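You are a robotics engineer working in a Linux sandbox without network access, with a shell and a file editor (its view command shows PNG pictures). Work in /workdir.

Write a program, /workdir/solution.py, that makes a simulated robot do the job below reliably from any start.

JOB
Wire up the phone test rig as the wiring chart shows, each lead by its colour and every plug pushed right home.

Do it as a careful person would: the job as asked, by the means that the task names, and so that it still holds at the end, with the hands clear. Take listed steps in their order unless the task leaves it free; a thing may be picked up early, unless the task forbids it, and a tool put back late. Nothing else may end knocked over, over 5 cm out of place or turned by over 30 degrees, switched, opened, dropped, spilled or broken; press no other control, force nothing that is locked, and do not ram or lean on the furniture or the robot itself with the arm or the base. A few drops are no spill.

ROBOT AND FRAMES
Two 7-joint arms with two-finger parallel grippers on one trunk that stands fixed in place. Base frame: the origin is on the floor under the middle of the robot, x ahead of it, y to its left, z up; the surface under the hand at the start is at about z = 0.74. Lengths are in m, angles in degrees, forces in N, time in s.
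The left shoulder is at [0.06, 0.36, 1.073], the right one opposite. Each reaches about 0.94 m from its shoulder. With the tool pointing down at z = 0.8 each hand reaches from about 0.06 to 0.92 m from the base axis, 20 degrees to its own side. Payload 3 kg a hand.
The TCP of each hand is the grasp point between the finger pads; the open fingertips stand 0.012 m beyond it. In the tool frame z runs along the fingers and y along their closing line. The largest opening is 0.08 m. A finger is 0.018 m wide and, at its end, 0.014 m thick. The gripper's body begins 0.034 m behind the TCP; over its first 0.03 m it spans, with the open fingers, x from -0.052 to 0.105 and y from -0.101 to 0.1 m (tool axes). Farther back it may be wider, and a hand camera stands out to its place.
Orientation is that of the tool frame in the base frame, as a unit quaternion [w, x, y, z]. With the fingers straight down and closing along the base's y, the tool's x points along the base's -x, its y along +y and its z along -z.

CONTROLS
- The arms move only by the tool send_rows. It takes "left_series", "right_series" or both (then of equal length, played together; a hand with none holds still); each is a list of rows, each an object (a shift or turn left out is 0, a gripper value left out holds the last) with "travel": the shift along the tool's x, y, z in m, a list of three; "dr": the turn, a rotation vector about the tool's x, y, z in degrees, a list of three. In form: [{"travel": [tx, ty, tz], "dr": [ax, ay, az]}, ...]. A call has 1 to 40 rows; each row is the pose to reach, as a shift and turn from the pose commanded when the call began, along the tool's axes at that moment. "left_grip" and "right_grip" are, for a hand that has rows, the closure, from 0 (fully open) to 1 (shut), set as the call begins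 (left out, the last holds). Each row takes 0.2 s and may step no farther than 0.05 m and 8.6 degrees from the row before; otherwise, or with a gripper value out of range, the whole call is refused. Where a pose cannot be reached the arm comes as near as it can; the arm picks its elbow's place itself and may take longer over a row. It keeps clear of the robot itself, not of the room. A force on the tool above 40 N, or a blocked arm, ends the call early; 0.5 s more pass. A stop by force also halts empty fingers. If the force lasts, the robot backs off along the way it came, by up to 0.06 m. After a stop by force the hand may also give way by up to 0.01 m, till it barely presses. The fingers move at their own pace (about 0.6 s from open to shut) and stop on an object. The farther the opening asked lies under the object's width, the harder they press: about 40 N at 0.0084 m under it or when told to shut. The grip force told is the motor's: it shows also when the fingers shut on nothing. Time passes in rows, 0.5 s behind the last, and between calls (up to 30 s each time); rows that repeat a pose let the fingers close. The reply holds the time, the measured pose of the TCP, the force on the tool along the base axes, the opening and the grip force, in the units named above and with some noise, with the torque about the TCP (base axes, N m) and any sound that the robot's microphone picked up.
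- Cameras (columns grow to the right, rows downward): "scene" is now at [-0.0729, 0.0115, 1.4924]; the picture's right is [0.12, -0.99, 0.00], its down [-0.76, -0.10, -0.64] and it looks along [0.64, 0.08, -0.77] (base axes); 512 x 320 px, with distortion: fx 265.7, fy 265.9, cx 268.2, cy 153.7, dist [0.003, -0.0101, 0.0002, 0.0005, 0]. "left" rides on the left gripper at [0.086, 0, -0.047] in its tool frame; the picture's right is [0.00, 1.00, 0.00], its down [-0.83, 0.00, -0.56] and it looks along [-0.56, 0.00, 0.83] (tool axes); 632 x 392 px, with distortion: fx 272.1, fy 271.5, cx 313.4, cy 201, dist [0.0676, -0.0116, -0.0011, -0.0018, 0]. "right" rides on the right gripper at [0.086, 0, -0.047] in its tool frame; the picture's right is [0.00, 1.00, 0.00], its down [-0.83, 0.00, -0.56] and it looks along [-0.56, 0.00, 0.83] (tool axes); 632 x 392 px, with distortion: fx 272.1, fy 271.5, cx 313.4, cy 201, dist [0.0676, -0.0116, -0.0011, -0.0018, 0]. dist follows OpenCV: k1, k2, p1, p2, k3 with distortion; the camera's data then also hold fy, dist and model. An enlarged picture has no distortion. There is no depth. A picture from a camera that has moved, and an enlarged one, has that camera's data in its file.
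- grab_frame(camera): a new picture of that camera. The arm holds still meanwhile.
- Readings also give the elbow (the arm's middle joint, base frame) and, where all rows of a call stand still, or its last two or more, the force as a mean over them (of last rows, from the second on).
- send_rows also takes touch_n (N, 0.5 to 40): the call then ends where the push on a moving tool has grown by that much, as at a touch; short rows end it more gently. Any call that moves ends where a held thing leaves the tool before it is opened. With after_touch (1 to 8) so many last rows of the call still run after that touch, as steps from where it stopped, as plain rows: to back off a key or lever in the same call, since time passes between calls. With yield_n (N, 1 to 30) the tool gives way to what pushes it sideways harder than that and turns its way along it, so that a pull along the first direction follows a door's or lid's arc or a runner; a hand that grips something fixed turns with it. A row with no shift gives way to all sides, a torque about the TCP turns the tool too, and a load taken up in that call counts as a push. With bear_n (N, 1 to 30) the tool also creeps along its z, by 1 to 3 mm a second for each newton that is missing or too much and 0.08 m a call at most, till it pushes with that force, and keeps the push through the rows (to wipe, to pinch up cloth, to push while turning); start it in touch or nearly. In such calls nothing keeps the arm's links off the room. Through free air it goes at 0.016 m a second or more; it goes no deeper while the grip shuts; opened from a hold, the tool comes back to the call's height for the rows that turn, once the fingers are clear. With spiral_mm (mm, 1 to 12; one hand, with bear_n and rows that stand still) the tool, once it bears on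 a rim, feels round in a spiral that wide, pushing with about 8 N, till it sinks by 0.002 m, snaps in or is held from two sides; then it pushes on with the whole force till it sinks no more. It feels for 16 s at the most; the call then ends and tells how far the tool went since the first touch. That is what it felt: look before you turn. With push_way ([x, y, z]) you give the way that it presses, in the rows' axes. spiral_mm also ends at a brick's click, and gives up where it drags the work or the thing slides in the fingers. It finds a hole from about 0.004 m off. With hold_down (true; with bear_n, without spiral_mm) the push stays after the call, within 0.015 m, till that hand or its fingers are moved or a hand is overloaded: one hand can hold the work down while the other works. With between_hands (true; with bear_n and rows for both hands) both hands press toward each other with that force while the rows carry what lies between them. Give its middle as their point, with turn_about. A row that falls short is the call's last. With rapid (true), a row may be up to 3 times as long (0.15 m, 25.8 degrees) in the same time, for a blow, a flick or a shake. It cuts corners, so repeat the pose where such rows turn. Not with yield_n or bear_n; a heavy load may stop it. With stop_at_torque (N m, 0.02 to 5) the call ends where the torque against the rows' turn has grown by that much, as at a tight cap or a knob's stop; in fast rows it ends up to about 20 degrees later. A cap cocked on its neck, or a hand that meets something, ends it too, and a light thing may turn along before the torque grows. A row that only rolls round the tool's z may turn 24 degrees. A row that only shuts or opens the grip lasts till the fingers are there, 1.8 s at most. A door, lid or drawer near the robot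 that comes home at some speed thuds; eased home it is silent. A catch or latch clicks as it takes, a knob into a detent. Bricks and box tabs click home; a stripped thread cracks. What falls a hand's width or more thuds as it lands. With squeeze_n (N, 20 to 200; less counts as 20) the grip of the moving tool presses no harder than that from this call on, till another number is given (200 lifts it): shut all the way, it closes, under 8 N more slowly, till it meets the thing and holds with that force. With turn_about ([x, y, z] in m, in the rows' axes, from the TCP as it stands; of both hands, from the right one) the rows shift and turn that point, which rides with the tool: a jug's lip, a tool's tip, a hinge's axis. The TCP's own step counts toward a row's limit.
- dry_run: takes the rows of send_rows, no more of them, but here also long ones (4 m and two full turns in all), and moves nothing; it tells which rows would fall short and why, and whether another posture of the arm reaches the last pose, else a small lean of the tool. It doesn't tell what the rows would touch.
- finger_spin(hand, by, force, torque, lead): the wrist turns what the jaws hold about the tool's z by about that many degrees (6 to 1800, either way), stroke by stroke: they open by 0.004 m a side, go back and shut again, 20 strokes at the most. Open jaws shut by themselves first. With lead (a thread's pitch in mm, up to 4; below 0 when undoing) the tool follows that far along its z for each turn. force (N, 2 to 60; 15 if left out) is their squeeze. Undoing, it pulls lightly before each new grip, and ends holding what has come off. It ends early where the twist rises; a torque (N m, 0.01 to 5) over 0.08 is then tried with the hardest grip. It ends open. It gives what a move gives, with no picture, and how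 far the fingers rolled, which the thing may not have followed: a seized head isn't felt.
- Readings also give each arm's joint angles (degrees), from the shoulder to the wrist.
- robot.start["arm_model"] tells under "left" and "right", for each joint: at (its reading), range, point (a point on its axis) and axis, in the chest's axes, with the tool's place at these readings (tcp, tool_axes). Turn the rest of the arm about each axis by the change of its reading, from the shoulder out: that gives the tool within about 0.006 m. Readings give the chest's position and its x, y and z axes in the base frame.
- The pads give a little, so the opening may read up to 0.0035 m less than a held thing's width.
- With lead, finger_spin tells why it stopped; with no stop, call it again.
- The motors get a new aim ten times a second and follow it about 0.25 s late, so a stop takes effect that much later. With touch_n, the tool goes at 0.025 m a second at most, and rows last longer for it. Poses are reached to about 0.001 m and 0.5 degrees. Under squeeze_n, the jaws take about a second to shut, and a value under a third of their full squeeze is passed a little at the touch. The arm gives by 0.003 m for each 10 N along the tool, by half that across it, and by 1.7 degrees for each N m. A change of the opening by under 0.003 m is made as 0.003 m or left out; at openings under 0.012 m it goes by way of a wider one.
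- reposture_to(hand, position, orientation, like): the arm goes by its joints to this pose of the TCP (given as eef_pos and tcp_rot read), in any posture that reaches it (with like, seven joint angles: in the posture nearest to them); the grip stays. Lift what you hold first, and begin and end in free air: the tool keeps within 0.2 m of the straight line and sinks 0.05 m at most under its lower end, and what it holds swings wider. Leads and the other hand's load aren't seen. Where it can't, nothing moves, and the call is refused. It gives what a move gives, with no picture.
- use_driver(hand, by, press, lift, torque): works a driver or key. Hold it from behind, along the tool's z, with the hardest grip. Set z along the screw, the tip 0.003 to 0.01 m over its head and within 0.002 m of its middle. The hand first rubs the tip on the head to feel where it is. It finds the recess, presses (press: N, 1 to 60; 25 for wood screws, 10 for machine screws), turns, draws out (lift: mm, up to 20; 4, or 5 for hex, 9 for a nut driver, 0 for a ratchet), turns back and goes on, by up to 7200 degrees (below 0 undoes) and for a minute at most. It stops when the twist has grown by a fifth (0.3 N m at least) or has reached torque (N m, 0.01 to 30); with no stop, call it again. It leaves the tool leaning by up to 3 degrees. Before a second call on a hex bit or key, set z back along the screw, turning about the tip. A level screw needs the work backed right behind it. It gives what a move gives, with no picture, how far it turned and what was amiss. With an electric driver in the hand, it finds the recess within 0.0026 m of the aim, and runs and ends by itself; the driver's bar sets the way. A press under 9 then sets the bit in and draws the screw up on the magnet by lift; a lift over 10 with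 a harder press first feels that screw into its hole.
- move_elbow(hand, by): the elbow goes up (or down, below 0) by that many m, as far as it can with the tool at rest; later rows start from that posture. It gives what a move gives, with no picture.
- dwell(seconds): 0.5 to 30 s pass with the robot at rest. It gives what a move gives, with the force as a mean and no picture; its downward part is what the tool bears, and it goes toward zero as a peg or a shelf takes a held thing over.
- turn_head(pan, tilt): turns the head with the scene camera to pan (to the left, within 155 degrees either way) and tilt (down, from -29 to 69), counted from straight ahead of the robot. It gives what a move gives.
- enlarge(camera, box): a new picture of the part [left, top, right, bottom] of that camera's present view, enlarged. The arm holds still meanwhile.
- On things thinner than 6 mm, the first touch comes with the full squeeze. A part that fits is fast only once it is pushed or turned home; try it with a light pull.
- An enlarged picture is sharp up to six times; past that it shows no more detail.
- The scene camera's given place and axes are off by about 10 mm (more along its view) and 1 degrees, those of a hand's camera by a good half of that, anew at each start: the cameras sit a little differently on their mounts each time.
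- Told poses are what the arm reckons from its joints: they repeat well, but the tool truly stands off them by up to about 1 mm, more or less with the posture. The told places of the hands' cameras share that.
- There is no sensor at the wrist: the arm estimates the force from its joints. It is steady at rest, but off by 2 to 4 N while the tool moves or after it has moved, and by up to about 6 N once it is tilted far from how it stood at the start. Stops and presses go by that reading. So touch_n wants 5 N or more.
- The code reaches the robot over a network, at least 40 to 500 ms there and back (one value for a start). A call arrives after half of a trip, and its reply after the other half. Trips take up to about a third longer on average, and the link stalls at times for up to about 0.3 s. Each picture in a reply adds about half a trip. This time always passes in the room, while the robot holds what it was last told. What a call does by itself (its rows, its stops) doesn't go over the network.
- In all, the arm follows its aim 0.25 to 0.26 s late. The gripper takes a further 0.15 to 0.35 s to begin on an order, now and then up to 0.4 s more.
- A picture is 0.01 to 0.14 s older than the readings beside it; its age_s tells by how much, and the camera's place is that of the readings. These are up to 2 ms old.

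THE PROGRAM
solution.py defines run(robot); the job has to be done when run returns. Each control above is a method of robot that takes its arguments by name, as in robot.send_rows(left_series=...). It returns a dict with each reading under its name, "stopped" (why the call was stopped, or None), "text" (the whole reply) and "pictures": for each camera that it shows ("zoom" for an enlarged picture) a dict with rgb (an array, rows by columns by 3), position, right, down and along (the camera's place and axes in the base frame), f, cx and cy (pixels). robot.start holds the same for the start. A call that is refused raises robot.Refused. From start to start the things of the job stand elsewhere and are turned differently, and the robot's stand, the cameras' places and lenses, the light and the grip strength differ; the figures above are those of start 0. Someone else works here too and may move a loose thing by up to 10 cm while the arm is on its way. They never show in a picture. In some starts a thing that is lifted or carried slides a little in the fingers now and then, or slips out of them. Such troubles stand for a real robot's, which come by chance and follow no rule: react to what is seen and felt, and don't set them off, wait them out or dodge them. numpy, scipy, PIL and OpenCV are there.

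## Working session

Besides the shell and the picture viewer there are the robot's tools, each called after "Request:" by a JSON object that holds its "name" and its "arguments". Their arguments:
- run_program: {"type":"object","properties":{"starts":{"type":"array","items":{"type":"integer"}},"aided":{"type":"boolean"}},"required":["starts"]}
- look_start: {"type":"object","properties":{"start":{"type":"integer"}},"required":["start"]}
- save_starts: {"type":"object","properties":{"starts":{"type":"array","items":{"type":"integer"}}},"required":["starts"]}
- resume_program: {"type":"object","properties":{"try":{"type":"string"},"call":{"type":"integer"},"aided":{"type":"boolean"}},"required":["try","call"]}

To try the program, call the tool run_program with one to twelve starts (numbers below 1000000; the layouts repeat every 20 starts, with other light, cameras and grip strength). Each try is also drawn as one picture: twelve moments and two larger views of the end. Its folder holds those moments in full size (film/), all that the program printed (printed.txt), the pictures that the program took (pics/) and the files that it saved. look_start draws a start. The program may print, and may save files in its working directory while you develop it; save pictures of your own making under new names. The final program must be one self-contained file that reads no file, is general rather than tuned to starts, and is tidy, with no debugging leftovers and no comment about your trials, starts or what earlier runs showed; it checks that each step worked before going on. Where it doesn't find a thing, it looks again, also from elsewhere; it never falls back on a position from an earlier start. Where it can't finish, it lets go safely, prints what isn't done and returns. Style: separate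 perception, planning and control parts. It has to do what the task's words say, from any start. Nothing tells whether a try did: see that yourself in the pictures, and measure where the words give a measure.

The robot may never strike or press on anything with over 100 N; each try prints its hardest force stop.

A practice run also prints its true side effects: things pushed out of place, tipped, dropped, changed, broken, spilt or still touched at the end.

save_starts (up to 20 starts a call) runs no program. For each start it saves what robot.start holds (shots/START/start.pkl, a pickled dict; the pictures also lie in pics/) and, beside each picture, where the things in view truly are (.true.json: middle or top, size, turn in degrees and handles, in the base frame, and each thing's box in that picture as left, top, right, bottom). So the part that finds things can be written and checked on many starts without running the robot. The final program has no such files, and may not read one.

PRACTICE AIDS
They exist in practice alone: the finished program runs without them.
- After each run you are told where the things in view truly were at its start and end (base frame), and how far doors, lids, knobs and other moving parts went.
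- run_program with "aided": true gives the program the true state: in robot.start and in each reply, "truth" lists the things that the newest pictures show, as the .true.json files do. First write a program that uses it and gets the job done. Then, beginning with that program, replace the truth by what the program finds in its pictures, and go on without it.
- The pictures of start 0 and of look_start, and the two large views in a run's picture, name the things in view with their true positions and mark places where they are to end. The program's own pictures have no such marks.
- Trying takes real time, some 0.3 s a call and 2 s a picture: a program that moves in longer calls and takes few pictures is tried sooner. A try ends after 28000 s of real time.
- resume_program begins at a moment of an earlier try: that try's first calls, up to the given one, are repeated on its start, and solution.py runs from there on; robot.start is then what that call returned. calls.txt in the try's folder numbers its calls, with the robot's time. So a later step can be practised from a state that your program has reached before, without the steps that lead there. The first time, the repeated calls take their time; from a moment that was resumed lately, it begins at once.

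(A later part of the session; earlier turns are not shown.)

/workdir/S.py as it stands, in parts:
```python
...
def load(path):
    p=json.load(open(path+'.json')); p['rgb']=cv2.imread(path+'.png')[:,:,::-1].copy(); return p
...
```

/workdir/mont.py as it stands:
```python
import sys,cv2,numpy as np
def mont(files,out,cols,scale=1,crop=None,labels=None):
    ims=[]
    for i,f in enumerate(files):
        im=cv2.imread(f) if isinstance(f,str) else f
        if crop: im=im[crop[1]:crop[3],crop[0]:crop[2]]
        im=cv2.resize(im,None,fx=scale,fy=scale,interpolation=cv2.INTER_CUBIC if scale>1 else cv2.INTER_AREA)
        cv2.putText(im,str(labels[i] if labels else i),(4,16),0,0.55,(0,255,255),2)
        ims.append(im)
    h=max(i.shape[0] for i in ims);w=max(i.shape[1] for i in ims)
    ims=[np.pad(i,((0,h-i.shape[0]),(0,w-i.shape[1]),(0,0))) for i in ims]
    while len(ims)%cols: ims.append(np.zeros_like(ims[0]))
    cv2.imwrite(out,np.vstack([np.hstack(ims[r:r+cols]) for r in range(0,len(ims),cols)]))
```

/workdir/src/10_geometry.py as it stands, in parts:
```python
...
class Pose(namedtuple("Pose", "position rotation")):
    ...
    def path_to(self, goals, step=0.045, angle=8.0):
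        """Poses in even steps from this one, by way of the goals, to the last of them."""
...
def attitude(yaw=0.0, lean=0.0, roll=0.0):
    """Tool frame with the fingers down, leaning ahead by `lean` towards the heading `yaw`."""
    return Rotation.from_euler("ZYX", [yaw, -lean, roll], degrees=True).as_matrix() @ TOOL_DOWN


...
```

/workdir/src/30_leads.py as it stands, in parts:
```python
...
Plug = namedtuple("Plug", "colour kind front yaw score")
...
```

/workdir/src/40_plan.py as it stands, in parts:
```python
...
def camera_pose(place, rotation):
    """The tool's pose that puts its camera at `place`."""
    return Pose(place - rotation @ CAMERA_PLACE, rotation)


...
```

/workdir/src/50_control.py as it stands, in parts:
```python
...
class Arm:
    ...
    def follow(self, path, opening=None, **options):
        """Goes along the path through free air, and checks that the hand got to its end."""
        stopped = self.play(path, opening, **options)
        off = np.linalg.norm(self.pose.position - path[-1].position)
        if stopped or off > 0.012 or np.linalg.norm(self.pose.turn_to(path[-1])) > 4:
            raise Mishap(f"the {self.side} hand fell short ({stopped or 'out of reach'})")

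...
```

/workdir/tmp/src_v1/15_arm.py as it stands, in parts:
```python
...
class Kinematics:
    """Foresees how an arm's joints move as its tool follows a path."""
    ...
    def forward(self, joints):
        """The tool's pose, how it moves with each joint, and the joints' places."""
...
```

```bash
cd /workdir && cat src/35_posture.py src/40_plan.py
```

```text
# ======================================================================
# Planning: the arm's posture
# ======================================================================

class Kinematics:
    """Foresees how an arm's joints move as its tool follows a path."""

    def __init__(self, start, side):
        model = start["arm_model"][side]
        self.chest = Pose(np.array(start["chest position"]), np.array(start["chest axes"]).T)
        self.rest, self.limits = np.array(model["at"]), np.array(model["range"]).T
        self.points, self.axes = np.array(model["point"]), unit(np.array(model["axis"]))
        self.tool = Pose(np.array(model["tcp"]), Rotation.from_matrix(np.array(model["tool_axes"]).T).as_matrix())
        self.outward = 1 if side == "left" else -1

    def forward(self, joints):
        """The tool's pose, how it moves with each joint, and the joints' places."""
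        frame, points, axes = self.chest, [], []
        for point, axis, swing in zip(self.points, self.axes, turn(np.radians(joints - self.rest)[:, None] * self.axes)):
            points.append(frame.place(point))
            axes.append(frame.rotation @ axis)
            frame = Pose(frame.place(point - swing @ point), frame.rotation @ swing)
        tool = Pose(frame.place(self.tool.position), frame.rotation @ self.tool.rotation)
        return tool, np.c_[np.cross(axes, tool.position - points), axes].T, np.array(points)

    def swivel(self, points):
        """How far the elbow is swung outward from straight up, in degrees."""
        reach, upper_arm = unit(points[4] - points[0]), points[3] - points[0]
        up = unit(EZ - reach[2] * reach)
        return np.degrees(np.arctan2(self.outward * upper_arm @ np.cross(up, reach), upper_arm @ up))

    def follow(self, joints, path):
        """The joints at the path's end, and the least room, in degrees, that they have on the way."""
        room = np.inf
        for pose in path:
            for _ in range(2):
                tool, moves, points = self.forward(joints)
                miss = np.r_[pose.position - tool.position, tool.rotation @ np.radians(tool.turn_to(pose))]
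                joints = joints + np.degrees(moves.T @ np.linalg.solve(moves @ moves.T + 1e-4 * np.eye(6), miss))
            swivel, agility = self.swivel(points), np.linalg.svd(moves, compute_uv=False)[-1]
            room = min(room, *(joints - self.limits[0]), *(self.limits[1] - joints),
                       swivel + 60, 120 - swivel, 400 * (agility - 0.05))
        return joints, room

    def postures(self, joints):
        """Other joint angles for the same pose of the tool, with the elbow swung further and further either way."""
        pose, found = self.forward(joints)[0], []
        start, _ = self.follow(self.rest, self.forward(self.rest)[0].path_to([pose]))
        for way in (1, -1):
            swung, idle = start, way * np.eye(7)[2]
            for _ in range(8):
                found.append(swung)
                for _ in range(3):
                    free = np.linalg.svd(self.forward(swung)[1])[2][-1]
                    idle = free * np.sign(free @ idle)
                    swung, _ = self.follow(swung + 9 * idle, [pose])
        return found[1:]

    def best_posture(self, joints, goals):
        """The joint angles from which the tool best sets out for the goals, or None if they are out of reach."""
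        path = self.forward(joints)[0].path_to(goals)
        best, most = joints, self.follow(joints, path)[1] + 5
        if most < 25:
            for other in self.postures(joints):
                room = self.follow(other, path)[1]
                if room > most:
                    best, most = other, room
        DEBUG("posture", room=int(most), same=best is joints)
        return best if most > 2 else None

# ======================================================================
# Planning: the order of the plugs
# ======================================================================

def curve(*handles):
    """Points of the Bézier curve with these handles, seen from above."""
    part, points = np.linspace(0, 1, 40)[:, None], [np.asarray(handle)[None, :2] for handle in handles]
    while len(points) > 1:
        points = [a + part * (b - a) for a, b in zip(points, points[1:])]
    return points[0]


def hindrance(cable, plug):
    """From 0 to 1, how much a cable along these points is in the way of taking the plug."""
    def distance(ahead):
        return np.linalg.norm(cable - (plug.front + ahead * heading(plug.yaw))[:2], axis=1).min()

    return max(0.0, 1 - distance(-0.017) / 0.03, 1 - distance(0.005) / 0.015)


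def order_costs(sockets, mates, loose, plugged, hand):
    """For each socket, how much cables will hinder the rest of the job if its plug is the next one."""
    count = len(sockets)
    by_leg, by_arch = np.zeros((2, count, count))
    for k, mate in enumerate(mates):
        boot, mate_boot = sockets[[k, mate]] - 0.037 * EX
        bow = (0.235 - 0.4 * abs(boot[1] - mate_boot[1])) * EX
        for n, other in loose.items():
            by_arch[k, n] = hindrance(curve(boot, boot - bow, mate_boot - bow, mate_boot), other) / 2
        if k not in loose:
            continue
        leg = curve(boot, boot - 0.07 * EX, loose[k].front - 0.175 * heading(loose[k].yaw))
        for n, other in loose.items():
            by_leg[k, n] = hindrance(leg, other)
        if mate in loose:
            # One end must neither be carried across the other, which twists the lead, nor drag it far.
            middle = middle_of(loose[mate])
            beside = np.sign(mate - k) * (leg[abs(leg[:, 0] - middle[0]).argmin(), 1] - middle[1])
            drag = np.linalg.norm((boot - loose[mate].front)[:2]) - 0.15
            by_leg[k, mate] = max(by_leg[k, mate], np.clip(1 - beside / 0.03, 0, 2)) + 3 * max(drag, 0)

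    bits = 1 << np.arange(count)
    done = (np.arange(1 << count)[:, None] & bits) > 0
    costs = np.where(done, np.inf, (done & ~done[:, mates]) @ by_leg + (done & done[:, mates]) @ by_arch)
    hands = np.array([socket.hand == hand for socket in SOCKETS], int)
    change = 0.12 * (hands != np.arange(2)[:, None])
    rest, now = np.zeros((1 << count, 2)), sum(1 << k for k in plugged)
    for state in range((1 << count) - 2, now, -1):
        rest[state] = (costs[state] + rest[state | bits, hands] + change).min(1)
    return costs[now] + rest[now | bits, hands] + change[1]


# ======================================================================
# Planning: grasps and paths
# ======================================================================

CARRY_Z = TABLE_Z + 0.068
HOVER = 0.045
NEAREST_X = 0.43
CAMERA_PLACE = np.array([0.086, 0.0, -0.047])
CAMERA_AXES = np.array([[0, 1, 0], [-0.828, 0, -0.5607], [-0.5607, 0, 0.828]]).T

# The gripper without its fingers: its body, the block on its front, and the camera.
HAND_POINTS = np.vstack([
    box_points((-0.018, -0.102, -0.034), (0.018, 0.102, -0.045), 0.009),
    box_points((-0.022, -0.102, -0.045), (0.022, 0.102, -0.105), 0.015),
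    box_points((-0.052, -0.020, -0.043), (-0.027, 0.020, -0.081), 0.01),
    [(x, y, -0.043) for x in np.arange(-0.052, -0.027, 0.002) for y in (-0.02, 0.0, 0.02)],
    [(x, y, z) for x, z in ((0.096, -0.049), (0.108, -0.069), (0.075, -0.060)) for y in (-0.013, 0.0, 0.013)],
])

# Ways to hold a plug: the tool's lean, and how far behind the plug's front it is.
HOLDS = ((16, 0.018), (20, 0.020), (24, 0.021), (28, 0.023))
SECOND_HOLDS = ((18, 0.018), (28, 0.021), (35, 0.0225))

# A plug meets its socket's catch about this far from home.
CATCH = 0.0047

# `reach` is how far the plug's front lies from the tool; `width` is that of what is grasped.
Grasp = namedtuple("Grasp", "pose yaw lean reach width opening clutter cost")

# A grasp, the posture to set out from, and the way along which the lead is moved aside unless it is plugged in.
Step = namedtuple("Step", "grasp posture way")


def camera_pose(place, rotation):
    """The tool's pose that puts its camera at `place`."""
    return Pose(place - rotation @ CAMERA_PLACE, rotation)


def looking_at(point, rotation, distance):
    return camera_pose(point - distance * rotation @ CAMERA_AXES[:, 2], rotation)


def at_height(pose, height):
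    return pose.shifted((height - pose.position[2]) * EZ)


def lowest_height(lean):
    """The tool's height at which its fingertips touch the table."""
    return TABLE_Z + 0.0112 * heading(lean)[0] + 0.009 * abs(heading(lean)[1])


def hold_for(kind, lean, reach, height):
    return Hold(attitude(0, lean).T @ [reach, 0, TABLE_Z + SHAPES[kind].height / 2 - height], lean)


def seated_pose(place, hold):
    """The tool's pose with the held plug right home."""
    rotation = attitude(0, hold.lean)
    return Pose(place - rotation @ hold.front, rotation)


class Obstacles:
    """Upright boxes that the gripper has to keep off, each as its lowest and its highest corner."""

    def __init__(self, boxes):
        self.boxes = list(boxes)
        self.low, self.high = np.array(self.boxes).transpose(1, 0, 2)

    def clearance(self, pose, opening):
        fingers = [box_points(*box, 0.009) for box in finger_boxes(opening)]
        points = pose.place(np.vstack([HAND_POINTS, *fingers]))[:, None]
        outside = np.maximum(self.low - points, points - self.high)
        return (np.linalg.norm(np.maximum(outside, 0), axis=-1) + np.minimum(outside.max(-1), 0)).min()

    def route(self, start, goal, opening, lowest=0.0):
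        """Poses that lead to the goal, no lower than `lowest` in between, and over what is in the way."""
        least = min(0.012, self.clearance(start, opening), self.clearance(goal, opening)) - 0.001
        for rise in np.arange(0, 0.16, 0.02):
            height = max(lowest, min(start.position[2], goal.position[2])) + rise
            ends = [at_height(pose, max(height, pose.position[2])) for pose in (start, goal)]
            if all(self.clearance(pose, opening) > least for pose in ends[0].path_to(ends[1:], 0.01, 4.0)):
                break
        return [*(end for end, pose in zip(ends, (start, goal)) if end.position[2] > pose.position[2] + 0.001), goal]

    def lets_push(self, place, hold, kind, short=0.0):
        """Whether the hand stays clear of the rig with the held plug home, or that much short of it."""
        place = np.array([self.low[0, 0] - short, place[1], TABLE_Z + SOCKET_HEIGHT])
        return self.clearance(seated_pose(place, hold), SHAPES[kind].width) > (0.0015 if short else 0.0024)

    def second_hold(self, place, kind):
        """How to grip a plug that already sticks in its socket."""
        holds = [Hold(attitude(0, lean).T @ [reach, 0, -0.0085], lean) for lean, reach in SECOND_HOLDS]
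        return next((hold for hold in holds if self.lets_push(place, hold, kind)), holds[-1])


def device_boxes(sockets):
    face, middle = sockets[:, 0].mean(), sockets[:, 1].mean() - np.mean([socket.offset for socket in SOCKETS])
    return [((face, middle + right, 0), (face + 0.25, middle + left, TABLE_Z + height)) for right, left, height in DEVICES]


def plugged_box(place, kind, margin=0.0):
    shape = SHAPES[kind]
    half = np.array([0, shape.width / 2 + margin, shape.height / 2 + margin])
    return place - half - (shape.length + BOOT_LENGTH + margin) * EX, place + half


def standing_box(low, high, top):
    return (low[0], low[1], 0), (high[0], high[1], top)


class Planner:
    """Plans what one hand does next, from its map of the table."""

    def __init__(self, table, devices, obstacles, posture_for, anchored):
        self.table, self.devices, self.obstacles = table, devices, obstacles
        self.posture_for, self.anchored = posture_for, anchored

    def _patch(self, colour, middle, yaw, half_length, half_width):
        """Which square millimetres of an oblong on the table show this colour."""
        points = grid(middle, 0.001 * heading(yaw), 0.001 * heading(yaw + 90), round(half_length * 1000), round(half_width * 1000))
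        return self.table.read(self.table.shares[colour], points) > 0.6

    def _clutter(self, middle, yaw, width, opening, own):
        """How much of other cables and plugs, in mm², lies where the fingers come down and close."""
        most = 0
        for colour in COLOURS:
            patch = self._patch(colour, middle, yaw, 0.009, opening / 2 + 0.013)
            aside = abs(np.arange(patch.shape[1]) - patch.shape[1] // 2) * 0.001 - width / 2
            most = max(most, (patch & (aside > {"black": 0.007, own: 0.004}.get(colour, -1))).sum())
        return most

    def is_pinned(self, plug):
        """Whether the cable of a plugged lead crosses the plug's front or tip."""
        shape = SHAPES[plug.kind]
        middle, aside = plug.front + (shape.tip / 2 - 0.003) * heading(plug.yaw), (shape.width / 2 + 0.005) * heading(plug.yaw + 90)
        return any(min(self._patch(colour, middle + way * aside, plug.yaw, shape.tip / 2 + 0.008, 0.002).sum() for way in (1, -1)) > 5
                   for colour in self.anchored)

    def _grasp(self, plug, point, along, twist, lean, reach, width, height, cost):
        """The grasp with the fingertips at a point of the lead that runs `along` there, or None where it isn't free.

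        The hand may come turned against the lead, which then turns along as the fingers close.
        """
        yaw, skew = wrap(along + twist), heading(wrap(2 * twist) / 2)
        opening = (width + 0.016 * abs(skew[1])) / skew[0] + 0.009
        ahead = 0.01 * heading(lean)[1]
        pose = Pose(np.r_[(point - ahead * heading(yaw))[:2], height], attitude(yaw, lean))
        if self.obstacles.clearance(pose, opening) < 0.005:
            return None
        clutter = self._clutter(point, yaw, opening - 0.009, opening, plug.colour)
        cost += clutter + 0.8 * abs(wrap(2 * twist)) / 2 + 0.15 * max(abs(yaw) - 45, 0)
        return Grasp(pose, yaw, lean, reach + ahead * np.sign(heading(twist)[0]), width, opening, clutter, cost)

    def body_grasps(self, plug, holds, twists):
        grasps = []
        for lean, reach in holds:
            back = reach - 0.01 * heading(lean)[1]
            grasps += [self._grasp(plug, plug.front - back * heading(plug.yaw), plug.yaw, twist, lean, back,
                                   SHAPES[plug.kind].width, lowest_height(lean) + 0.0012, 0.3 * abs(lean)) for twist in twists]
        return [grasp for grasp in grasps if grasp]

    def cable_grasps(self, plug):
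        cable, grasps = self.table.trace_cable(plug), []
        for n in range(2, len(cable) - 2, 2):
            way = cable[n - 2] - cable[n + 2]
            along, reach = np.degrees(np.arctan2(way[1], way[0])), SHAPES[plug.kind].length + BOOT_LENGTH + 0.004 * n
            grasps += [self._grasp(plug, cable[n], along, twist, lean, reach, CABLE_WIDTH, lowest_height(lean) + 0.0005, 22 + 1.5 * n + 0.3 * lean)
                       for lean, twist in ((0, 0), (12, 0), (12, 20), (12, -20), (12, 35), (12, -35), (0, 180))]
        return [grasp for grasp in grasps if grasp]

    def direct_grasps(self, plug, place):
        """Grasps with which the plug can be pushed home at `place`, the best first."""
        holds = [(lean, reach) for lean, reach in HOLDS
                 if self.devices.lets_push(place, hold_for(plug.kind, lean, reach, lowest_height(lean) + 0.0012), plug.kind)]
        return sorted(self.body_grasps(plug, holds or HOLDS[-1:], (0, 10, -10, 20, -20)), key=lambda grasp: grasp.cost)

    def is_handy(self, plug, place):
        return not self.is_pinned(plug) and any(grasp.clutter < 20 for grasp in self.direct_grasps(plug, place))

    def _step(self, grasp, goals, way=None):
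        posture = self.posture_for([grasp.pose.shifted(2 * HOVER * EZ), grasp.pose, *goals])
        return None if posture is None else Step(grasp, posture, way)

    def plug_step(self, plug, place, clutter):
        """How to take the plug for pushing it home, with less than that much clutter, or None."""
        for grasp in [grasp for grasp in self.direct_grasps(plug, place) if grasp.clutter < clutter][:3]:
            seat = seated_pose(place, hold_for(plug.kind, grasp.lean, grasp.reach, grasp.pose.position[2]))
            step = self._step(grasp, [at_height(grasp.pose, CARRY_Z), seat.shifted(-0.03 * EX), seat, seat.shifted(0.07 * EZ)])
            if step:
                return step
        return None

    def _free_spots(self, plug, place, mate, mate_side):
        """Places to lay the plug in, the best first; `mate` is where the lead's other end is."""
        busy = (np.max(list(self.table.shares.values()), 0) > 0.6).astype(np.uint8)
        body = plug.front - np.arange(-0.012, 0.04, 0.004)[:, None] * heading(plug.yaw)
        for row, column in self.table.cells(np.vstack([body, self.table.trace_cable(plug, 0.1)])):
            cv2.circle(busy, (int(column), int(row)), 12, 0, -1)
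        free = ndimage.distance_transform_edt((busy == 0) & self.table.seen) * self.table.STEP
        spots = grid(np.r_[place[0] - 0.125, plug.front[1:]], 0.015 * EX, 0.015 * EY, 5, 12).reshape(-1, 3)
        spots = spots[spots[:, 0] > NEAREST_X]
        room = np.minimum(self.table.read(free, spots - 0.018 * EX), 2 * self.table.read(free, spots + 0.005 * EX))
        cost = np.linalg.norm(spots - plug.front, axis=1) + 0.5 * abs(spots[:, 1] - place[1]) - 10 * np.minimum(room, 0.032)
        if mate is not None:
            cost += 0.1 * (mate_side * (mate[1] - spots[:, 1]) < 0.02)
            cost += 10 * np.maximum(np.linalg.norm(spots - mate, axis=1) - 0.2, 0)
        for spot in spots[np.argsort(cost)]:
            if self.obstacles.clearance(Pose(np.r_[spot[:2] - [0.02, 0], TABLE_Z + 0.015], attitude(0, 20)), 0.03) > 0.012:
                yield spot

    def shift_step(self, plug, place, mate, mate_side):
        """How to move a plug that can't be taken as it lies to where it can, by its body or its cable, or None."""
        grasps = self.body_grasps(plug, ((0, 0.017), (12, 0.021)), (0, 15, -15, 30, -30))
        grasps += self.body_grasps(plug, ((0, 0.017),), (180,)) + self.cable_grasps(plug)
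        spots = list(islice(self._free_spots(plug, place, mate, mate_side), 40))
        for grasp in sorted(grasps, key=lambda grasp: grasp.cost + 2 * grasp.clutter)[:8]:
            by_cable = grasp.width == CABLE_WIDTH
            facing = 0 if abs(wrap(grasp.yaw - plug.yaw)) < 100 else 180
            back = (0.03 if self.is_pinned(plug) else 0.008) * heading(grasp.yaw + facing)
            drawn, height = grasp.pose.shifted(0.004 * EZ - back), TABLE_Z + 0.035 if by_cable else CARRY_Z - 0.012
            for spot in spots:
                end = Pose(np.r_[spot[:2] - [grasp.reach, 0], grasp.pose.position[2] + 0.002], attitude(facing, grasp.lean))
                turning = at_height(end, height).shifted(0.02 * by_cable * EX)
                if min(self.obstacles.clearance(pose, grasp.opening) for pose in (end, turning)) > 0.012:
                    way = [drawn, *self.obstacles.route(drawn, turning, grasp.width, height), end]
                    step = self._step(grasp, way, way)
                    if step:
                        return step
                    break
        return None
```

```bash
cd /workdir && cat src/20_rig.py src/25_chart.py
```

```text
# ======================================================================
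# Perception: the rig and its sockets
# ======================================================================

def find_meter(view):
    """Rough middle of the meter's socket row from its orange lid, or None."""
    step = 0.002
    points = grid(np.array([0.70, 0.0, TABLE_Z + METER_HEIGHT]), -step * EX, -step * EY, 150, 300)
    hsv = cv2.cvtColor(view.sample(points), cv2.COLOR_RGB2HSV)
    orange = (hsv[..., 0] > 6) & (hsv[..., 0] < 19) & (hsv[..., 1] > 170) & (hsv[..., 2] > 80)
    mask = (orange & view.shows(points)).astype(np.uint8)
    for operation in (cv2.MORPH_CLOSE, cv2.MORPH_OPEN):
        mask = cv2.morphologyEx(mask, operation, np.ones((7, 7)))
    count, labels, stats, _ = cv2.connectedComponentsWithStats(mask)
    for k in sorted(range(1, count), key=lambda k: -stats[k, 4]):
        if 0.14 < stats[k, 2] * step < 0.21 and 0.06 < stats[k, 3] * step < 0.13:
            lid = points[labels == k]
            middle = (lid.min(0) + lid.max(0)) / 2
            return np.array([middle[0] - 0.045, middle[1], TABLE_Z + SOCKET_HEIGHT])
    return None


def line_strength(rgb, step):
    """Stands out where a thin, light grey line is drawn on a dark or coloured face."""
    grey = np.log(rgb.min(2).astype(np.float32) + 25)
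    return cv2.GaussianBlur(grey, (0, 0), 0.0002 / step) - cv2.GaussianBlur(grey, (0, 0), 0.0009 / step)


def socket_template(kind, step, blur):
    shapes = SOCKET_OUTLINES[kind]
    rows, columns = (int((shapes[-1][k] + 0.0015) / step) for k in (-1, 0))
    z, y = np.mgrid[-rows:rows + 1, -columns:columns + 1] * step
    drawn = np.zeros(z.shape, np.float32)
    for shape in shapes:
        off = np.hypot(y, z) - shape[0] if len(shape) == 1 else np.maximum(abs(y) - shape[0], abs(z) - shape[1])
        drawn += np.exp(-0.5 * (off / blur) ** 2)
    return drawn - cv2.GaussianBlur(drawn, (0, 0), 0.0009 / step, borderType=cv2.BORDER_CONSTANT)


def best_match(scores):
    """Row and column of the highest score, from the middle and to part of a pixel, and that score."""
    i, j = np.unravel_index(np.argmax(scores), scores.shape)
    if not (0 < i < scores.shape[0] - 1 and 0 < j < scores.shape[1] - 1):
        return 0.0, 0.0, 0.0

    def vertex(a, b, c):
        return 0.5 * (a - c) / (a - 2 * b + c - 1e-9)

    return (i + vertex(*scores[i - 1:i + 2, j]) - scores.shape[0] // 2,
            j + vertex(*scores[i, j - 1:j + 2]) - scores.shape[1] // 2, float(scores[i, j]))


def socket_scores(view, place, kind, reach, step, blur):
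    """How well the socket's outline matches at each shift within `reach` of `place`."""
    template = socket_template(kind, step, blur)
    extra = int(reach / step)
    points = grid(place, -step * EZ, -step * EY, template.shape[0] // 2 + extra, template.shape[1] // 2 + extra)
    lines = line_strength(view.sample(points), step) * view.shows(points)
    scores = cv2.matchTemplate(lines.astype(np.float32) + 1e-4 * np.cos(np.arange(lines.shape[1], dtype=np.float32)),
                               template, cv2.TM_CCOEFF_NORMED)
    return np.nan_to_num(scores)


def find_socket(view, place, kind, reach=0.0025, whole=True):
    """Where the socket shows on the face through `place`, whole or at least in part, or None."""
    step = 0.00015
    i, j, score = best_match(socket_scores(view, place, kind, reach, step, 0.0004))
    found = place - step * (i * EZ + j * EY)
    if not whole:
        DEBUG("socket", score=score, shift=(found - place) * 1000)
        return found if score > 0.35 else None
    wide, high = SOCKET_OUTLINES[kind][-1][0], SOCKET_OUTLINES[kind][-1][-1]
    corners = grid(found, (high + 0.001) * EZ, (wide + 0.001) * EY, 1, 1)
    return found if score > 0.55 and view.shows(corners).all() else None


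def find_socket_row(view, middle, reach):
    """Where the middle of the meter's socket row seems to be in this view, or None."""
    step, best, found = 0.0004, 2.0, None
    for dx in np.arange(-reach, reach, 0.003):
        total = 0.0
        for socket in SOCKETS:
            place = middle + [dx, socket.offset, 0]
            if view.shows(place, -30):
                scores = socket_scores(view, place, socket.kind, reach, step, 0.0006)
                total = total + cv2.GaussianBlur(cv2.dilate(np.maximum(scores, 0), np.ones((5, 5))), (0, 0), 1.0)
        if np.ndim(total):
            i, j, score = best_match(total)
            if score > best:
                best, found = score, middle + [dx, -j * step, -i * step]
    return found


def adjust_bundle(pictures, sightings, places):
    """Camera mount and socket places that agree best with the sightings (picture, socket, pixel)."""
    which, socket, pixels = (np.array(column) for column in zip(*sightings))

    def unpack(v):
        moved = places + v[6:9] + np.cross(v[9:12], places - places.mean(0)) + v[12:].reshape(-1, 3)
        return v[:6], moved

    def misfit(v):
        mount, moved = unpack(v)
        seen = np.array([View(p, mount).project(moved) for p in pictures])[which, socket]
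        return np.r_[(seen - pixels).ravel() / 0.3, v[:3] / 0.008, v[3:6] / 0.015,
                     v[9:12] / [0.002, 0.002, 0.005], v[12:] / 0.0004]

    start = least_squares(misfit, np.zeros(12 + places.size), x_scale=0.001, max_nfev=10).x
    fit = least_squares(misfit, start, loss="cauchy", f_scale=2.0, x_scale=0.001, max_nfev=20)
    errors = np.linalg.norm(fit.fun[:pixels.size].reshape(-1, 2), axis=1) * 0.3
    return (*unpack(fit.x), errors)


def calibrate(pictures, middle):
    """From one hand's pictures of the sockets: its camera's mount and the sockets' places, or None."""
    offsets = np.array([[0, socket.offset, 0] for socket in SOCKETS])
    guesses, reach = [], 0.05
    for picture in pictures:
        row = find_socket_row(View(picture), middle, reach)
        guesses.append(None if row is None else row + offsets)
        if row is not None:
            middle, reach = row, 0.024
    mount, places = None, middle + offsets
    for _ in range(2):
        sightings = []
        for n, (picture, guess) in enumerate(zip(pictures, guesses)):
            view = View(picture, mount)
            for k, socket in enumerate(SOCKETS):
                if guess is not None and view.shows(guess[k]):
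                    found = find_socket(view, guess[k], socket.kind)
                    if found is not None:
                        sightings.append((n, k, view.project(found)))
        if len({s[0] for s in sightings}) < 4:
            return None
        mount, places, errors = adjust_bundle(pictures, sightings, places.mean(0) + offsets - offsets.mean(0))
        guesses = [places] * len(pictures)
    DEBUG("cal", mount=mount, n=len(errors), med=np.median(errors), worst=errors.max(), ends=places[[0, 5, 11]].ravel())
    return (mount, places) if (errors < 1.0).sum() >= 16 and np.median(errors) < 0.6 else None

# ======================================================================
# Perception: the wiring chart
# ======================================================================

CHART_UP = np.array([np.sin(np.radians(22)), 0.0, np.cos(np.radians(22))])


def chart_place(meter):
    """About where the chart's drawing stands behind the rig."""
    return np.array([meter[0] + 0.28, meter[1], TABLE_Z + 0.16])


def largest_blob(mask):
    """Middle column, lowest row, width and height of the largest solid patch, or None."""
    solid = cv2.morphologyEx(cv2.morphologyEx(mask.astype(np.uint8), cv2.MORPH_CLOSE, np.ones((7, 3))),
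                             cv2.MORPH_OPEN, np.ones((13, 25)))
    count, labels, stats, _ = cv2.connectedComponentsWithStats(solid)
    if count < 2:
        return None
    best = 1 + stats[1:, 4].argmax()
    left, top, width, height = stats[best, :4]
    foot = np.nonzero(labels[top + height - 13:top + height] == best)[1]
    return np.array([foot.mean(), top + height, width, height])


def read_chart(view, meter):
    """The colour of the wire that the chart draws to each socket, or None where it can't be read."""
    step = 0.001
    points = grid(chart_place(meter), -step * CHART_UP, -step * EY, 170, 340)
    rgb = view.sample(points)
    tint = tint_of(rgb)
    paper = lightness_of(rgb) > np.percentile(lightness_of(rgb), 85)
    tint -= np.median(tint[paper], 0)
    above_rig = view.shows(points)
    above_rig[250:] = False
    blue, red = (largest_blob((likeness(tint, colour) > 0.55) & above_rig) for colour in ("blue", "red"))
    if blue is None or red is None or not 4.5 < (red[0] - blue[0]) / blue[2] < 6.5:
        return None

    # The drawing is to scale: the two phones' boxes stand over their sockets.
    along = (red[:2] - blue[:2]) / (SOCKETS[0].offset - SOCKETS[8].offset)
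    down = np.array([-along[1], along[0]])
    shares = []
    for socket in SOCKETS:
        wire = grid(blue[:2] + (SOCKETS[0].offset - socket.offset) * along + 0.025 * down, 0.002 * down, 0.001 * along, 6, 9)
        across = cv2.remap(rgb, *np.moveaxis(wire.astype(np.float32), -1, 0), cv2.INTER_LINEAR).mean(0)
        across = ndimage.uniform_filter1d(across, 4, axis=0)
        wire_tint = tint_of(across) - np.median(tint_of(rgb)[paper], 0)
        share = {colour: min(likeness(wire_tint, colour).max(), 1.0) for colour in TINTS}
        darkness = np.log((across.max() + 8) / (across.max(1).min() + 8))
        plain = 1 - max(share.values()) / 0.7
        share["black"], share["white"] = min(darkness, plain), min(1.2 - darkness, plain)
        shares.append([share[colour] for colour in COLOURS])

    # Each lead has two ends.
    ends = np.repeat(shares, 2, axis=1)
    sockets, picks = linear_sum_assignment(-ends)
    DEBUG("chart", least=ends[sockets, picks].min(), margin=np.diff(np.sort(shares, 1)[:, -2:]).min())
    return [COLOURS[pick // 2] for pick in picks] if ends[sockets, picks].min() > 0.25 else None
```

```bash
cd /workdir && cat src/30_leads.py; cat devwrap.py; cat t22.py; cat ps.py; cat lg.sh; cat pv.py; cat ed.py
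```

```text
# ======================================================================
# Perception: the leads and their plugs
# ======================================================================

Plug = namedtuple("Plug", "colour kind front yaw score")


def tint_of(rgb):
    logs = np.log(rgb.astype(np.float32) + 8)
    return logs[..., [0, 2]] - logs[..., 1:2]


def lightness_of(rgb):
    return np.log(rgb.astype(np.float32).mean(-1) + 8)


def likeness(tint, colour):
    """About 1 for the lead's own tint, 0 for grey, and less for other tints."""
    own = np.array(TINTS[colour], np.float32)
    return (tint @ own - 1.2 * abs(tint @ np.float32([own[1], -own[0]]))) / (own @ own)


def disc(radius):
    return cv2.getStructuringElement(cv2.MORPH_ELLIPSE, (2 * radius + 1, 2 * radius + 1))


class TableMap:
    """The table before the rig as seen from above, in cells of 1 mm, with a share of each lead's colour per cell."""

    STEP, DEPTH, HALF_WIDTH = 0.001, 0.34, 0.33

    def __init__(self, view, meter, closeups=()):
        rows, columns = int(self.DEPTH / 2 / self.STEP), int(self.HALF_WIDTH / self.STEP)
        middle = np.array([meter[0] + 0.004 - self.DEPTH / 2, view.position[1], TABLE_Z + 0.005])
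        self.points = grid(middle, -self.STEP * EX, -self.STEP * EY, rows, columns)
        self.rgb, self.seen = view.sample(self.points), view.shows(self.points)
        for closeup in closeups:
            shown = closeup.shows(self.points, 2) & self.seen
            if shown.any():
                sharp = closeup.sample(self.points)[shown] + 1.0
                self.rgb[shown] = np.clip(sharp * np.median(self.rgb[shown] / sharp, 0), 0, 255)
        before, beside = meter[0] - self.points[..., 0], abs(self.points[..., 1] - meter[1])
        mat = self.seen & (before > 0.03) & (before < 0.25) & (beside < 0.28)
        tint = tint_of(self.rgb)
        tint -= np.median(tint[mat], 0) - np.float32(MAT_TINT)
        self.bulky = self._dark_patches(tint, mat, (before > 0.008) & (before < 0.265) & (beside > 0.36))
        self.shares = self._colour_shares(tint)

    def _dark_patches(self, tint, mat, beside_rig):
        """Boxes on the table round the large black things that stand beside the rig."""
        bright = self.rgb.max(2)
        plain = np.linalg.norm(cv2.blur(tint, (5, 5)), axis=-1) < 0.17
        dark = (bright < 0.52 * np.median(bright[mat])) & plain & self.seen & beside_rig
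        labels, _ = ndimage.label(cv2.morphologyEx(dark.astype(np.uint8), cv2.MORPH_OPEN, np.ones((19, 19))))
        patches = [self.points[window][labels[window] == n] for n, window in enumerate(ndimage.find_objects(labels), 1)]
        return [(patch.min(0), patch.max(0)) for patch in patches if len(patch) > 1000]

    def _colour_shares(self, tint):
        raw = {colour: likeness(tint, colour) for colour in TINTS}
        grey = cv2.cvtColor(self.rgb, cv2.COLOR_RGB2GRAY)
        ground = cv2.medianBlur(grey, 41) + 8.0
        coloured = 2 * np.maximum(np.linalg.norm(tint, axis=-1) - 0.2, 0)
        without_glints = cv2.morphologyEx(self.rgb.max(2), cv2.MORPH_OPEN, disc(3))
        without_lines = cv2.morphologyEx(grey, cv2.MORPH_OPEN, disc(1))
        raw["white"] = np.log((without_lines + 8.0) / ground) / 0.35 - coloured
        raw["black"] = np.log(ground / (without_glints + 8.0)) / 0.65 - coloured
        return {colour: (np.clip(1.5 * share - 0.25, 0, 1) * self.seen).astype(np.float32)
                for colour, share in raw.items()}

    def cells(self, points):
        """Row and column of points in the room."""
        return (self.points[0, 0, :2] - np.asarray(points)[..., :2]) / self.STEP

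    def read(self, layer, points):
        return ndimage.map_coordinates(layer, np.moveaxis(self.cells(points), -1, 0), order=1)

    def find_plugs(self, colour, kind):
        """What may be plugs of this colour and kind, the likeliest first."""
        shape, share = SHAPES[kind], self.shares[colour]
        thick = cv2.GaussianBlur(share, (0, 0), 0.004 / self.STEP)
        labels, _ = ndimage.label(thick > 0.45)
        template, plugs = plug_template(shape, self.STEP), []
        for number, window in enumerate(ndimage.find_objects(labels), 1):
            blob = self.points[window][labels[window] == number]
            if not 25 < len(blob) < 2500:
                continue
            reach = int(np.ptp(blob[:, :2], axis=0).max() / 2 / self.STEP) + 3
            for yaw in range(-180, 180, 6):
                ahead, left = heading(yaw), heading(yaw + 90)
                patch = grid(blob.mean(0), -self.STEP * ahead, -self.STEP * left,
                             template.shape[0] // 2 + reach, template.shape[1] // 2 + reach)
                scores = cv2.matchTemplate(self.read(share, patch), template, cv2.TM_CCORR)
                i, j, score = best_match(scores)
                front = blob.mean(0) + (shape.length / 2 - i * self.STEP) * ahead - j * self.STEP * left
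                plugs.append(Plug(colour, kind, np.r_[front[:2], TABLE_Z + shape.height / 2], float(yaw), score))
        return [self._weigh_cable(plug) for plug in distinct([plug for plug in plugs if plug.score > 0.4])]

    def _weigh_cable(self, plug):
        """A find counts for less where no cable leads away from it."""
        path = self.trace_cable(plug, 0.06)
        return plug._replace(score=plug.score * (0.6 + 0.4 * min(len(path) / 12, 1.0)))

    def trace_cable(self, plug, length=0.14, step=0.004):
        """Points along the plug's cable, from its boot on."""
        yaw = plug.yaw + 180
        path = [plug.front + (SHAPES[plug.kind].length + BOOT_LENGTH) * heading(yaw)]
        bends = np.arange(-30, 31, 3.0)
        while len(path) * step < length:
            ways = np.array([heading(yaw + bend) for bend in bends])
            ahead = path[-1] + ways[:, None] * np.arange(0.002, 0.0131, 0.001)[:, None]
            shares = self.read(self.shares[plug.colour], ahead).mean(1) - 0.002 * abs(bends)
            if shares.max() < 0.15:
                break
            yaw += bends[shares.argmax()]
            path.append(path[-1] + step * heading(yaw))


def plug_template(shape, step):
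    """Weights, round the body's middle and with the tip up, that sum to 1 over a plug with its cable."""
    back, side = np.mgrid[-36:37, -14:15] * step
    side, half = abs(side), shape.length / 2
    body = (abs(back) < half) & (side < shape.width / 2)
    cable = (back >= half) & (back < half + 0.016) & (side < 0.0025)
    around = ~body & (abs(back) < half + 0.004) & (side < shape.width / 2 + 0.004) & ~((back > 0) & (side < 0.004))
    beside = (back > half + 0.002) & (back < half + 0.016) & (side > 0.005) & (side < 0.009)
    before = (back < -half - 0.003) & (back > -half - shape.tip - 0.008) & (side < 0.003)
    parts = ((body, 0.75), (cable, 0.25), (around, -0.6), (beside, -0.2), (before, -0.15))
    return sum(part * weight / part.sum() for part, weight in parts).astype(np.float32)


def middle_of(plug):
    return plug.front - SHAPES[plug.kind].length / 2 * heading(plug.yaw)


def distinct(plugs):
    """The best of each group of finds that lie in the same place."""
    kept = []
    for plug in sorted(plugs, key=lambda plug: -plug.score):
        gaps = [(middle_of(plug) - middle_of(other)) @ turn(np.radians(other.yaw) * EZ) for other in kept]
        if all(abs(gap[0]) > 0.022 or abs(gap[1]) > 0.009 for gap in gaps):
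            kept.append(plug)
    return kept


def body_points(shape):
    """Points whose hull is the plug's body, in its own axes: x ahead, z up, the front at 0."""
    angles = np.radians(np.arange(0, 360, 10))
    ring, edge = np.c_[np.cos(angles), np.sin(angles)], 0.0015
    if shape.width == shape.height:
        radius = shape.width / 2
        sections = [(0.0, radius * ring), (0.0008 - shape.length, radius * ring), (-shape.length, (radius - 0.0008) * ring)]
    else:
        core = np.sign(ring + 1e-9) * [shape.width / 2 - edge, shape.height / 2 - edge]
        sections = [(x, core + edge * np.cos(angle) * ring) for angle in np.radians([0, 30, 60, 90])
                    for x in (edge * (np.sin(angle) - 1), edge * (1 - np.sin(angle)) - shape.length)]
    return np.vstack([np.c_[np.full(len(section), x), section] for x, section in sections])


def outline(view, points, count=90):
    """The silhouette of the points' hull, evenly spaced: mixing weights for the points, and outward normals."""
    pixels = view.project(points)
    hull = cv2.convexHull(pixels.astype(np.float32), returnPoints=False).ravel()
    sides = pixels[np.roll(hull, -1)] - pixels[hull]
    lengths = np.linalg.norm(sides, axis=1) + 1e-9
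    ends = np.cumsum(lengths)
    at = (np.arange(count) + 0.5) / count * ends[-1]
    side = np.searchsorted(ends, at)
    part = 1 - (ends[side] - at) / lengths[side]
    weights = np.zeros((count, len(points)))
    weights[np.arange(count), hull[side]] = 1 - part
    weights[np.arange(count), np.roll(hull, -1)[side]] = part
    normals = unit(sides[side] @ [[0, -1], [1, 0]])
    return weights, normals * np.sign((normals * (weights @ pixels - pixels.mean(0))).sum())


class OutlineFit:
    """Fits the silhouette of a plug's body to the edges of a picture."""

    def __init__(self, view, colour, points, dark_ground=False):
        self.view, self.points = view, points
        light = lightness_of(view.rgb)
        if colour in TINTS:
            own = np.array(TINTS[colour], np.float32)
            signed, either_way = tint_of(view.rgb) @ own / (own @ own) / 0.3, light / 1.2
        elif colour == "white":
            signed, either_way = light / 0.25, light / 1.2
        else:
            signed, either_way = (0 * light, light / 0.2) if dark_ground else (-light / 0.3, light / 1.2)
        self.layers = cv2.GaussianBlur(np.dstack([signed, either_way]), (0, 0), 0.8)

    def _edges(self, pixels, normals, reach):
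        """Edge strength from 0 to 1 along each normal, in steps of half a pixel."""
        along = np.arange(-2 * reach - 4, 2 * reach + 5) / 2
        at = (pixels[:, None] + normals[:, None] * along[:, None]).astype(np.float32)
        values = cv2.remap(self.layers, at[..., 0], at[..., 1], cv2.INTER_LINEAR, borderMode=cv2.BORDER_REPLICATE)
        fall = values[:, :-8] - values[:, 8:]
        strength = np.maximum(fall[..., 0], 0) + abs(fall[..., 1])
        peak = np.maximum(ndimage.maximum_filter1d(strength, 13, axis=1), 1.0)
        return strength / peak

    def run(self, place, start, spread, steps=11):
        """The values within `spread` of `start` for which `place(points, values)` fits best, and how well (0 to 1)."""
        values, spread, quality = np.array(start, float), np.array(spread, float), 0.0
        lattice = np.stack(np.meshgrid(*[np.linspace(-1, 1, steps)] * len(values)), -1).reshape(-1, len(values))
        for shrink in (1.0, 0.5, 0.25, 0.12, 0.05):
            weights, normals = outline(self.view, place(self.points, values))
            rim = weights @ self.points
            pixels = self.view.project(place(rim, values))
            moves = np.array([((self.view.project(place(rim, values + 0.01 * shift)) - pixels) * normals).sum(1) * 100
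                              for shift in np.diag(spread * shrink)])
            reach = int(abs(moves).sum(0).max()) + 2
            edges = self._edges(pixels, normals, reach)
            edges = ndimage.gaussian_filter1d(edges, max(1.0, 2 * np.abs(moves).max(0).mean() / steps), axis=1)
            index = np.rint(2 * (lattice @ moves + reach)).astype(int)
            scores = edges[np.arange(len(rim)), index].mean(1) - 0.004 * (lattice ** 2).sum(1)
            values += lattice[scores.argmax()] * spread * shrink
            quality = float(scores.max())
        return values, quality


def refit_plug(view, plug):
    """The level plug's place as this closer picture shows it, with the fit's quality as its score."""
    shape, middle = SHAPES[plug.kind], middle_of(plug)

    def place(points, values):
        return middle + [*values[:2], 0] + (points + shape.length / 2 * EX) @ turn(np.radians(values[2]) * EZ).T

    fit = OutlineFit(view, plug.colour, body_points(shape))
    values, quality = fit.run(place, [0, 0, plug.yaw], [0.008, 0.008, 12], steps=27)
    return plug._replace(front=place(np.zeros(3), values), yaw=wrap(values[2]), score=quality)


def identify_plug(view, plug, kinds):
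    """The plug on the table, as the one of these kinds that fits the picture best."""
    guesses = [plug._replace(kind=kind, front=np.r_[plug.front[:2], TABLE_Z + SHAPES[kind].height / 2]) for kind in kinds]
    return max((refit_plug(view, guess) for guess in guesses), key=lambda found: found.score)


def measure_seat(view, colour, kind, place):
    """How far the plug stands out of its socket, or None if it isn't there."""
    fit = OutlineFit(view, colour, body_points(SHAPES[kind]))
    shift, quality = fit.run(lambda points, values: place + points + [*values, 0], [-0.004, 0], [0.007, 0.002], steps=29)
    DEBUG("seat", colour=colour, kind=kind, shift=shift * 1000, q=quality)
    return -shift[0] if quality > 0.4 else None


# How a plug sits in the fingers: its front in the tool's axes, and the tool's lean at which it is level.
Hold = namedtuple("Hold", "front lean")


def held_frame(tool, hold):
    return Pose(tool.place(hold.front), tool.rotation @ attitude(0, hold.lean).T)


def measure_hold(view, tool, colour, kind, hold):
    """How the plug sits in the fingers, from its rear face and its top front edge, or None."""
    shape, frame = SHAPES[kind], held_frame(tool, hold)
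    points, back = body_points(shape), shape.length * EX
    fit = OutlineFit(view, colour, points[points[:, 0] < 0.002 - shape.length], dark_ground=True)
    shift, quality = fit.run(lambda rim, values: frame.place(rim + values), np.zeros(3), [0.006, 0.002, 0.005], steps=25)

    # The face's size tells little about its distance; its direction is what counts.
    camera, rear = frame.local(view.position), shift - back
    slid = shift[0] - np.clip(shift[0] / 2, -0.0015, 0.0015)
    rear = camera + (rear - camera) * (slid - back[0] - camera[0]) / (rear[0] - camera[0])
    rear_top = view.project(frame.place(fit.points + shift))

    up = unit(view.project(frame.place(0.001 * EZ)) - view.project(frame.position))
    colours = cv2.GaussianBlur(np.log(view.rgb.astype(np.float32) + 12), (0, 0), 1.0)
    own = np.median(np.log(view.sample(frame.place(0.8 * (fit.points + back) + shift - back)[None])[0] + 12.0), 0)
    pitches, scores = np.arange(-16, 16.1, 0.25), []
    for pitch in pitches:
        front = frame.place(rear + (points[points[:, 0] > -0.002] + back) @ turn(-np.radians(pitch) * EY).T)
        weights, normals = outline(view, front)
        top = normals @ up > 0.75
        pixels, normals = view.project(weights[top] @ front), normals[top]
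        inner, outer = (cv2.remap(colours, *(pixels + way * normals).T[:, None].astype(np.float32), cv2.INTER_LINEAR)[0]
                        for way in (-1.5, 1.5))
        clear = (pixels @ up).max() > (rear_top @ up).max() + 5
        alike = ((inner - own).std(1) < max(0.5 * own.std(), 0.1)) & ((inner - own).mean(1) > -0.5)
        scores.append((np.tanh(np.linalg.norm(inner - outer, axis=1) / 0.5) * alike).mean() * clear)
    weighed = np.array(scores) * (1 - 0.025 * abs(pitches))
    pitch, edge = pitches[weighed.argmax()], scores[weighed.argmax()]
    DEBUG("hold", shift=shift * 1000, q=quality, up=rear[2] * 1000, pitch=pitch, edge=edge)
    if quality < 0.4 or edge < 0.2:
        return None
    return Hold(tool.local(frame.place(rear + turn(-np.radians(pitch) * EY) @ back)), hold.lean - pitch)


# ---- development only
import pickle as _pk, traceback as _tb, time as _time
np.set_printoptions(precision=4,suppress=True,linewidth=250)
_OUT=open('out.txt','w'); _LOG=[]; _ST={'t':0,'n':0}
def _fmt(v):
    if isinstance(v,(float,np.floating)): return f'{v:.4g}'
    if isinstance(v,np.ndarray): return str(np.round(v,4 if abs(v).max()<1.2 else 1))
    return str(v).replace('np.float64','').replace('array','').replace('\n','')
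def DEBUG(tag,**k):
    print(f"{_ST['t']:.0f}s c{_ST['n']} p{len(_LOG)-1} {tag}",*[f'{a}={_fmt(b)}' for a,b in k.items()],file=_OUT,flush=True)
class _Rec:
    def __init__(s,r): s._r=r; s.start=r.start; s.Refused=r.Refused
    def __getattr__(s,name):
        def call(**k):
            import sys
            r=getattr(s._r,name)(**k); _ST['n']+=1; _ST['t']=r.get('time',_ST['t'])
            if name in('grab_frame','enlarge'):
                f=sys._getframe(1); loc={}
                if f.f_code.co_name=='look':
                    arm=f.f_locals['self']; loc={'mount':arm.mount,'pose':tuple(arm.pose),'gap':arm.opening,'sockets':arm.sockets}; f=f.f_back
                for a in('hold','plug','guess','k','kind'):
                    if a in f.f_locals and isinstance(f.f_locals[a],(tuple,int,str,np.integer)): v=f.f_locals[a]; loc[a]=tuple(v) if isinstance(v,tuple) else v
                p=dict(r['pictures']['zoom' if name=='enlarge' else k['camera']]); p['rgb']=cv2.imencode('.png',p['rgb'])[1]
                _LOG.append(dict(cam=k['camera'],tag=f.f_code.co_name,pic=p,truth=r.get('truth'),t=_ST['t'],**loc))
            elif r.get('stopped') or r.get('heard'): DEBUG('  >>',stopped=r.get('stopped'),heard=r.get('heard'))
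            return r
        return call
_run=run
def run(robot):
    try: _run(_Rec(robot))
    except Exception: print(_tb.format_exc()[-600:]); _tb.print_exc(file=_OUT)
    finally:
        DEBUG('finished',cpu=_time.process_time()); _pk.dump(_LOG,open('log.pkl','wb'))
from S import *
st=pickle.load(open('shots/0/start.pkl','rb')); LAY=pickle.load(open('tmp/lay.pkl','rb'))
worst=[]
for n,(S,P) in LAY.items():
    dev=Obstacles(device_boxes(S))
    if n==0:
        for k in (0,1,2,10): print(k,dev.second_hold(S[k],SOCKETS[k].kind).lean,round(1000*dev.clearance(seated_pose(np.r_[S[k,:2],.7755],dev.second_hold(S[k],SOCKETS[k].kind)),0.011),1),[(l,dev.lets_push(S[k],hold_for(SOCKETS[k].kind,l,r,lowest_height(l)+0.0012),SOCKETS[k].kind),dev.lets_push(S[k],hold_for(SOCKETS[k].kind,l,r,lowest_height(l)+0.0012),SOCKETS[k].kind,CATCH)) for l,r in HOLDS])
    for p in P:
        p=Plug(*p); side='left' if p.colour in('blue','red','black') else 'right'; K=Kinematics(st,side)
        sv=camera_pose(np.array([min(p.front[0],S[0,0]-0.08),p.front[1],1.07]),attitude(0,-25))
        worst.append((int(K.follow(K.rest,K.forward(K.rest)[0].path_to([sv]))[1]),n,p.colour))
print(sorted(worst)[:8])
import sys,re
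# summary of pushes: ps.py RUN [k...]
ks=set(sys.argv[2:])
k=None;line=''
for l in open(f'runs/{sys.argv[1]}/out.txt'):
    m=re.search(r'^(\d+)s c(\d+) p(\d+) (\S+)',l)
    if not m: continue
    tag=m[4]
    if tag=='STEP':
        if line and (not ks or k in ks): print(line)
        k=re.search(r'k=(\d+)',l)[1]; g=re.findall(r'\((-?[\d.]+)\)',l)
        line=f'{m[1]}s c{m[2]} p{m[3]} k{k} '+('SHIFT ' if 'shift=None' not in l else '')+(f'y{float(g[0]):.0f} l{float(g[1]):.0f} w{float(g[3])*1000:.0f} cl{float(g[5]):.0f}' if g else 'none')
    elif tag=='hold':
        v=re.search(r'shift=\[(.*?)\] q=(\S+) up=(\S+) pitch=(\S+) edge=(\S+)',l); s=[float(x) for x in v[1].split()]
        line+=f' | p{m[3]} h({s[0]:.1f},{s[1]:.1f},{float(v[3]):.1f}) q{float(v[2]):.2f} pi{v[4]}'
    elif tag=='tilt': line+=' t'+re.search(r'tilt=(\S+)',l)[1]
    elif tag=='push':
        v=re.search(r'at=\[\s*(\S+).*push=(\S+)',l)
        if float(v[2])>9 or 'snap' in l: line+=f' {float(v[1]):.1f}:{float(v[2]):.0f}'+('*' if 'snap' in l else '')
    elif tag=='MISHAP': line+=' !! '+l.split('what=')[1].strip()[4:34]+(' '+re.search(r'at \d+ N',l)[0] if ' N ' in l else '')
if line and (not ks or k in ks): print(line)
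#!/bin/bash
# lg.sh RUN FROM TO : compact log between robot times
awk -v a=${2:-0} -v b=${3:-99999} '{t=$1+0} t>=a && t<=b' runs/$1/out.txt | grep -v -E ' (costs|posture|plug|survey|  >>) ' | sed 's/np.float64//g; s/heard=None//; s/  */ /g; s/\[ /[/g' | cut -c1-${4:-150}
import sys,glob
from mont import mont
run,out,cols,scale=sys.argv[1],sys.argv[2],int(sys.argv[3]),float(sys.argv[4])
F=[f for f in sorted(glob.glob(f'runs/{run}/pics/*.png'),key=lambda f:int(f.split('/')[-1].split('_')[0])) if '/000_' not in f]
n=[int(a) for a in sys.argv[5:]]
mont([F[i] for i in n],f'tmp/{out}.png',cols,scale,labels=n)
def sub(path,old,new,count=1):
    s=open(path).read()
    assert old in s,(path,old[:60])
    open(path,'w').write(s.replace(old,new,count))
def between(path,a,b,new):
    s=open(path).read(); i=s.index(a); j=s.index(b,i) if b else len(s)
    open(path,'w').write(s[:i]+new+s[j:])
```

```bash
cd /workdir && cat > t22.py <<'EOF'
from S import *
st=pickle.load(open('shots/0/start.pkl','rb')); LAY=pickle.load(open('tmp/lay.pkl','rb'))
for lean,h in ((-25,1.07),(-18,1.07),(-12,1.07),(-25,1.02),(-18,1.02)):
  worst=[]
  for n,(S,P) in LAY.items():
    for p in P:
        p=Plug(*p); side='left' if p.colour in('blue','red','black') else 'right'; K=Kinematics(st,side)
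        sv=camera_pose(np.array([min(p.front[0],S[0,0]-0.08),p.front[1],h]),attitude(0,lean))
        worst.append((int(K.follow(K.rest,K.forward(K.rest)[0].path_to([sv]))[1]),n,p.colour))
  print(lean,h,sorted(worst)[:6])
EOF
python3 t22.py 2>&1 | tail
```

```text
-25 1.07 [(-106, 1, 'white'), (-5, 0, 'red'), (-2, 15, 'red'), (-1, 1, 'white'), (4, 18, 'red'), (6, 0, 'white')]
-18 1.07 [(-11, 1, 'white'), (3, 0, 'red'), (4, 15, 'red'), (6, 1, 'white'), (11, 18, 'red'), (12, 0, 'white')]
-12 1.07 [(-1, 1, 'white'), (9, 0, 'red'), (11, 15, 'red'), (12, 1, 'white'), (16, 18, 'red'), (17, 0, 'white')]
-25 1.02 [(-20, 1, 'white'), (0, 0, 'red'), (1, 15, 'red'), (3, 1, 'white'), (9, 0, 'white'), (9, 18, 'red')]
-18 1.02 [(-4, 1, 'white'), (8, 0, 'red'), (9, 15, 'red'), (10, 1, 'white'), (15, 18, 'red'), (16, 0, 'white')]
```

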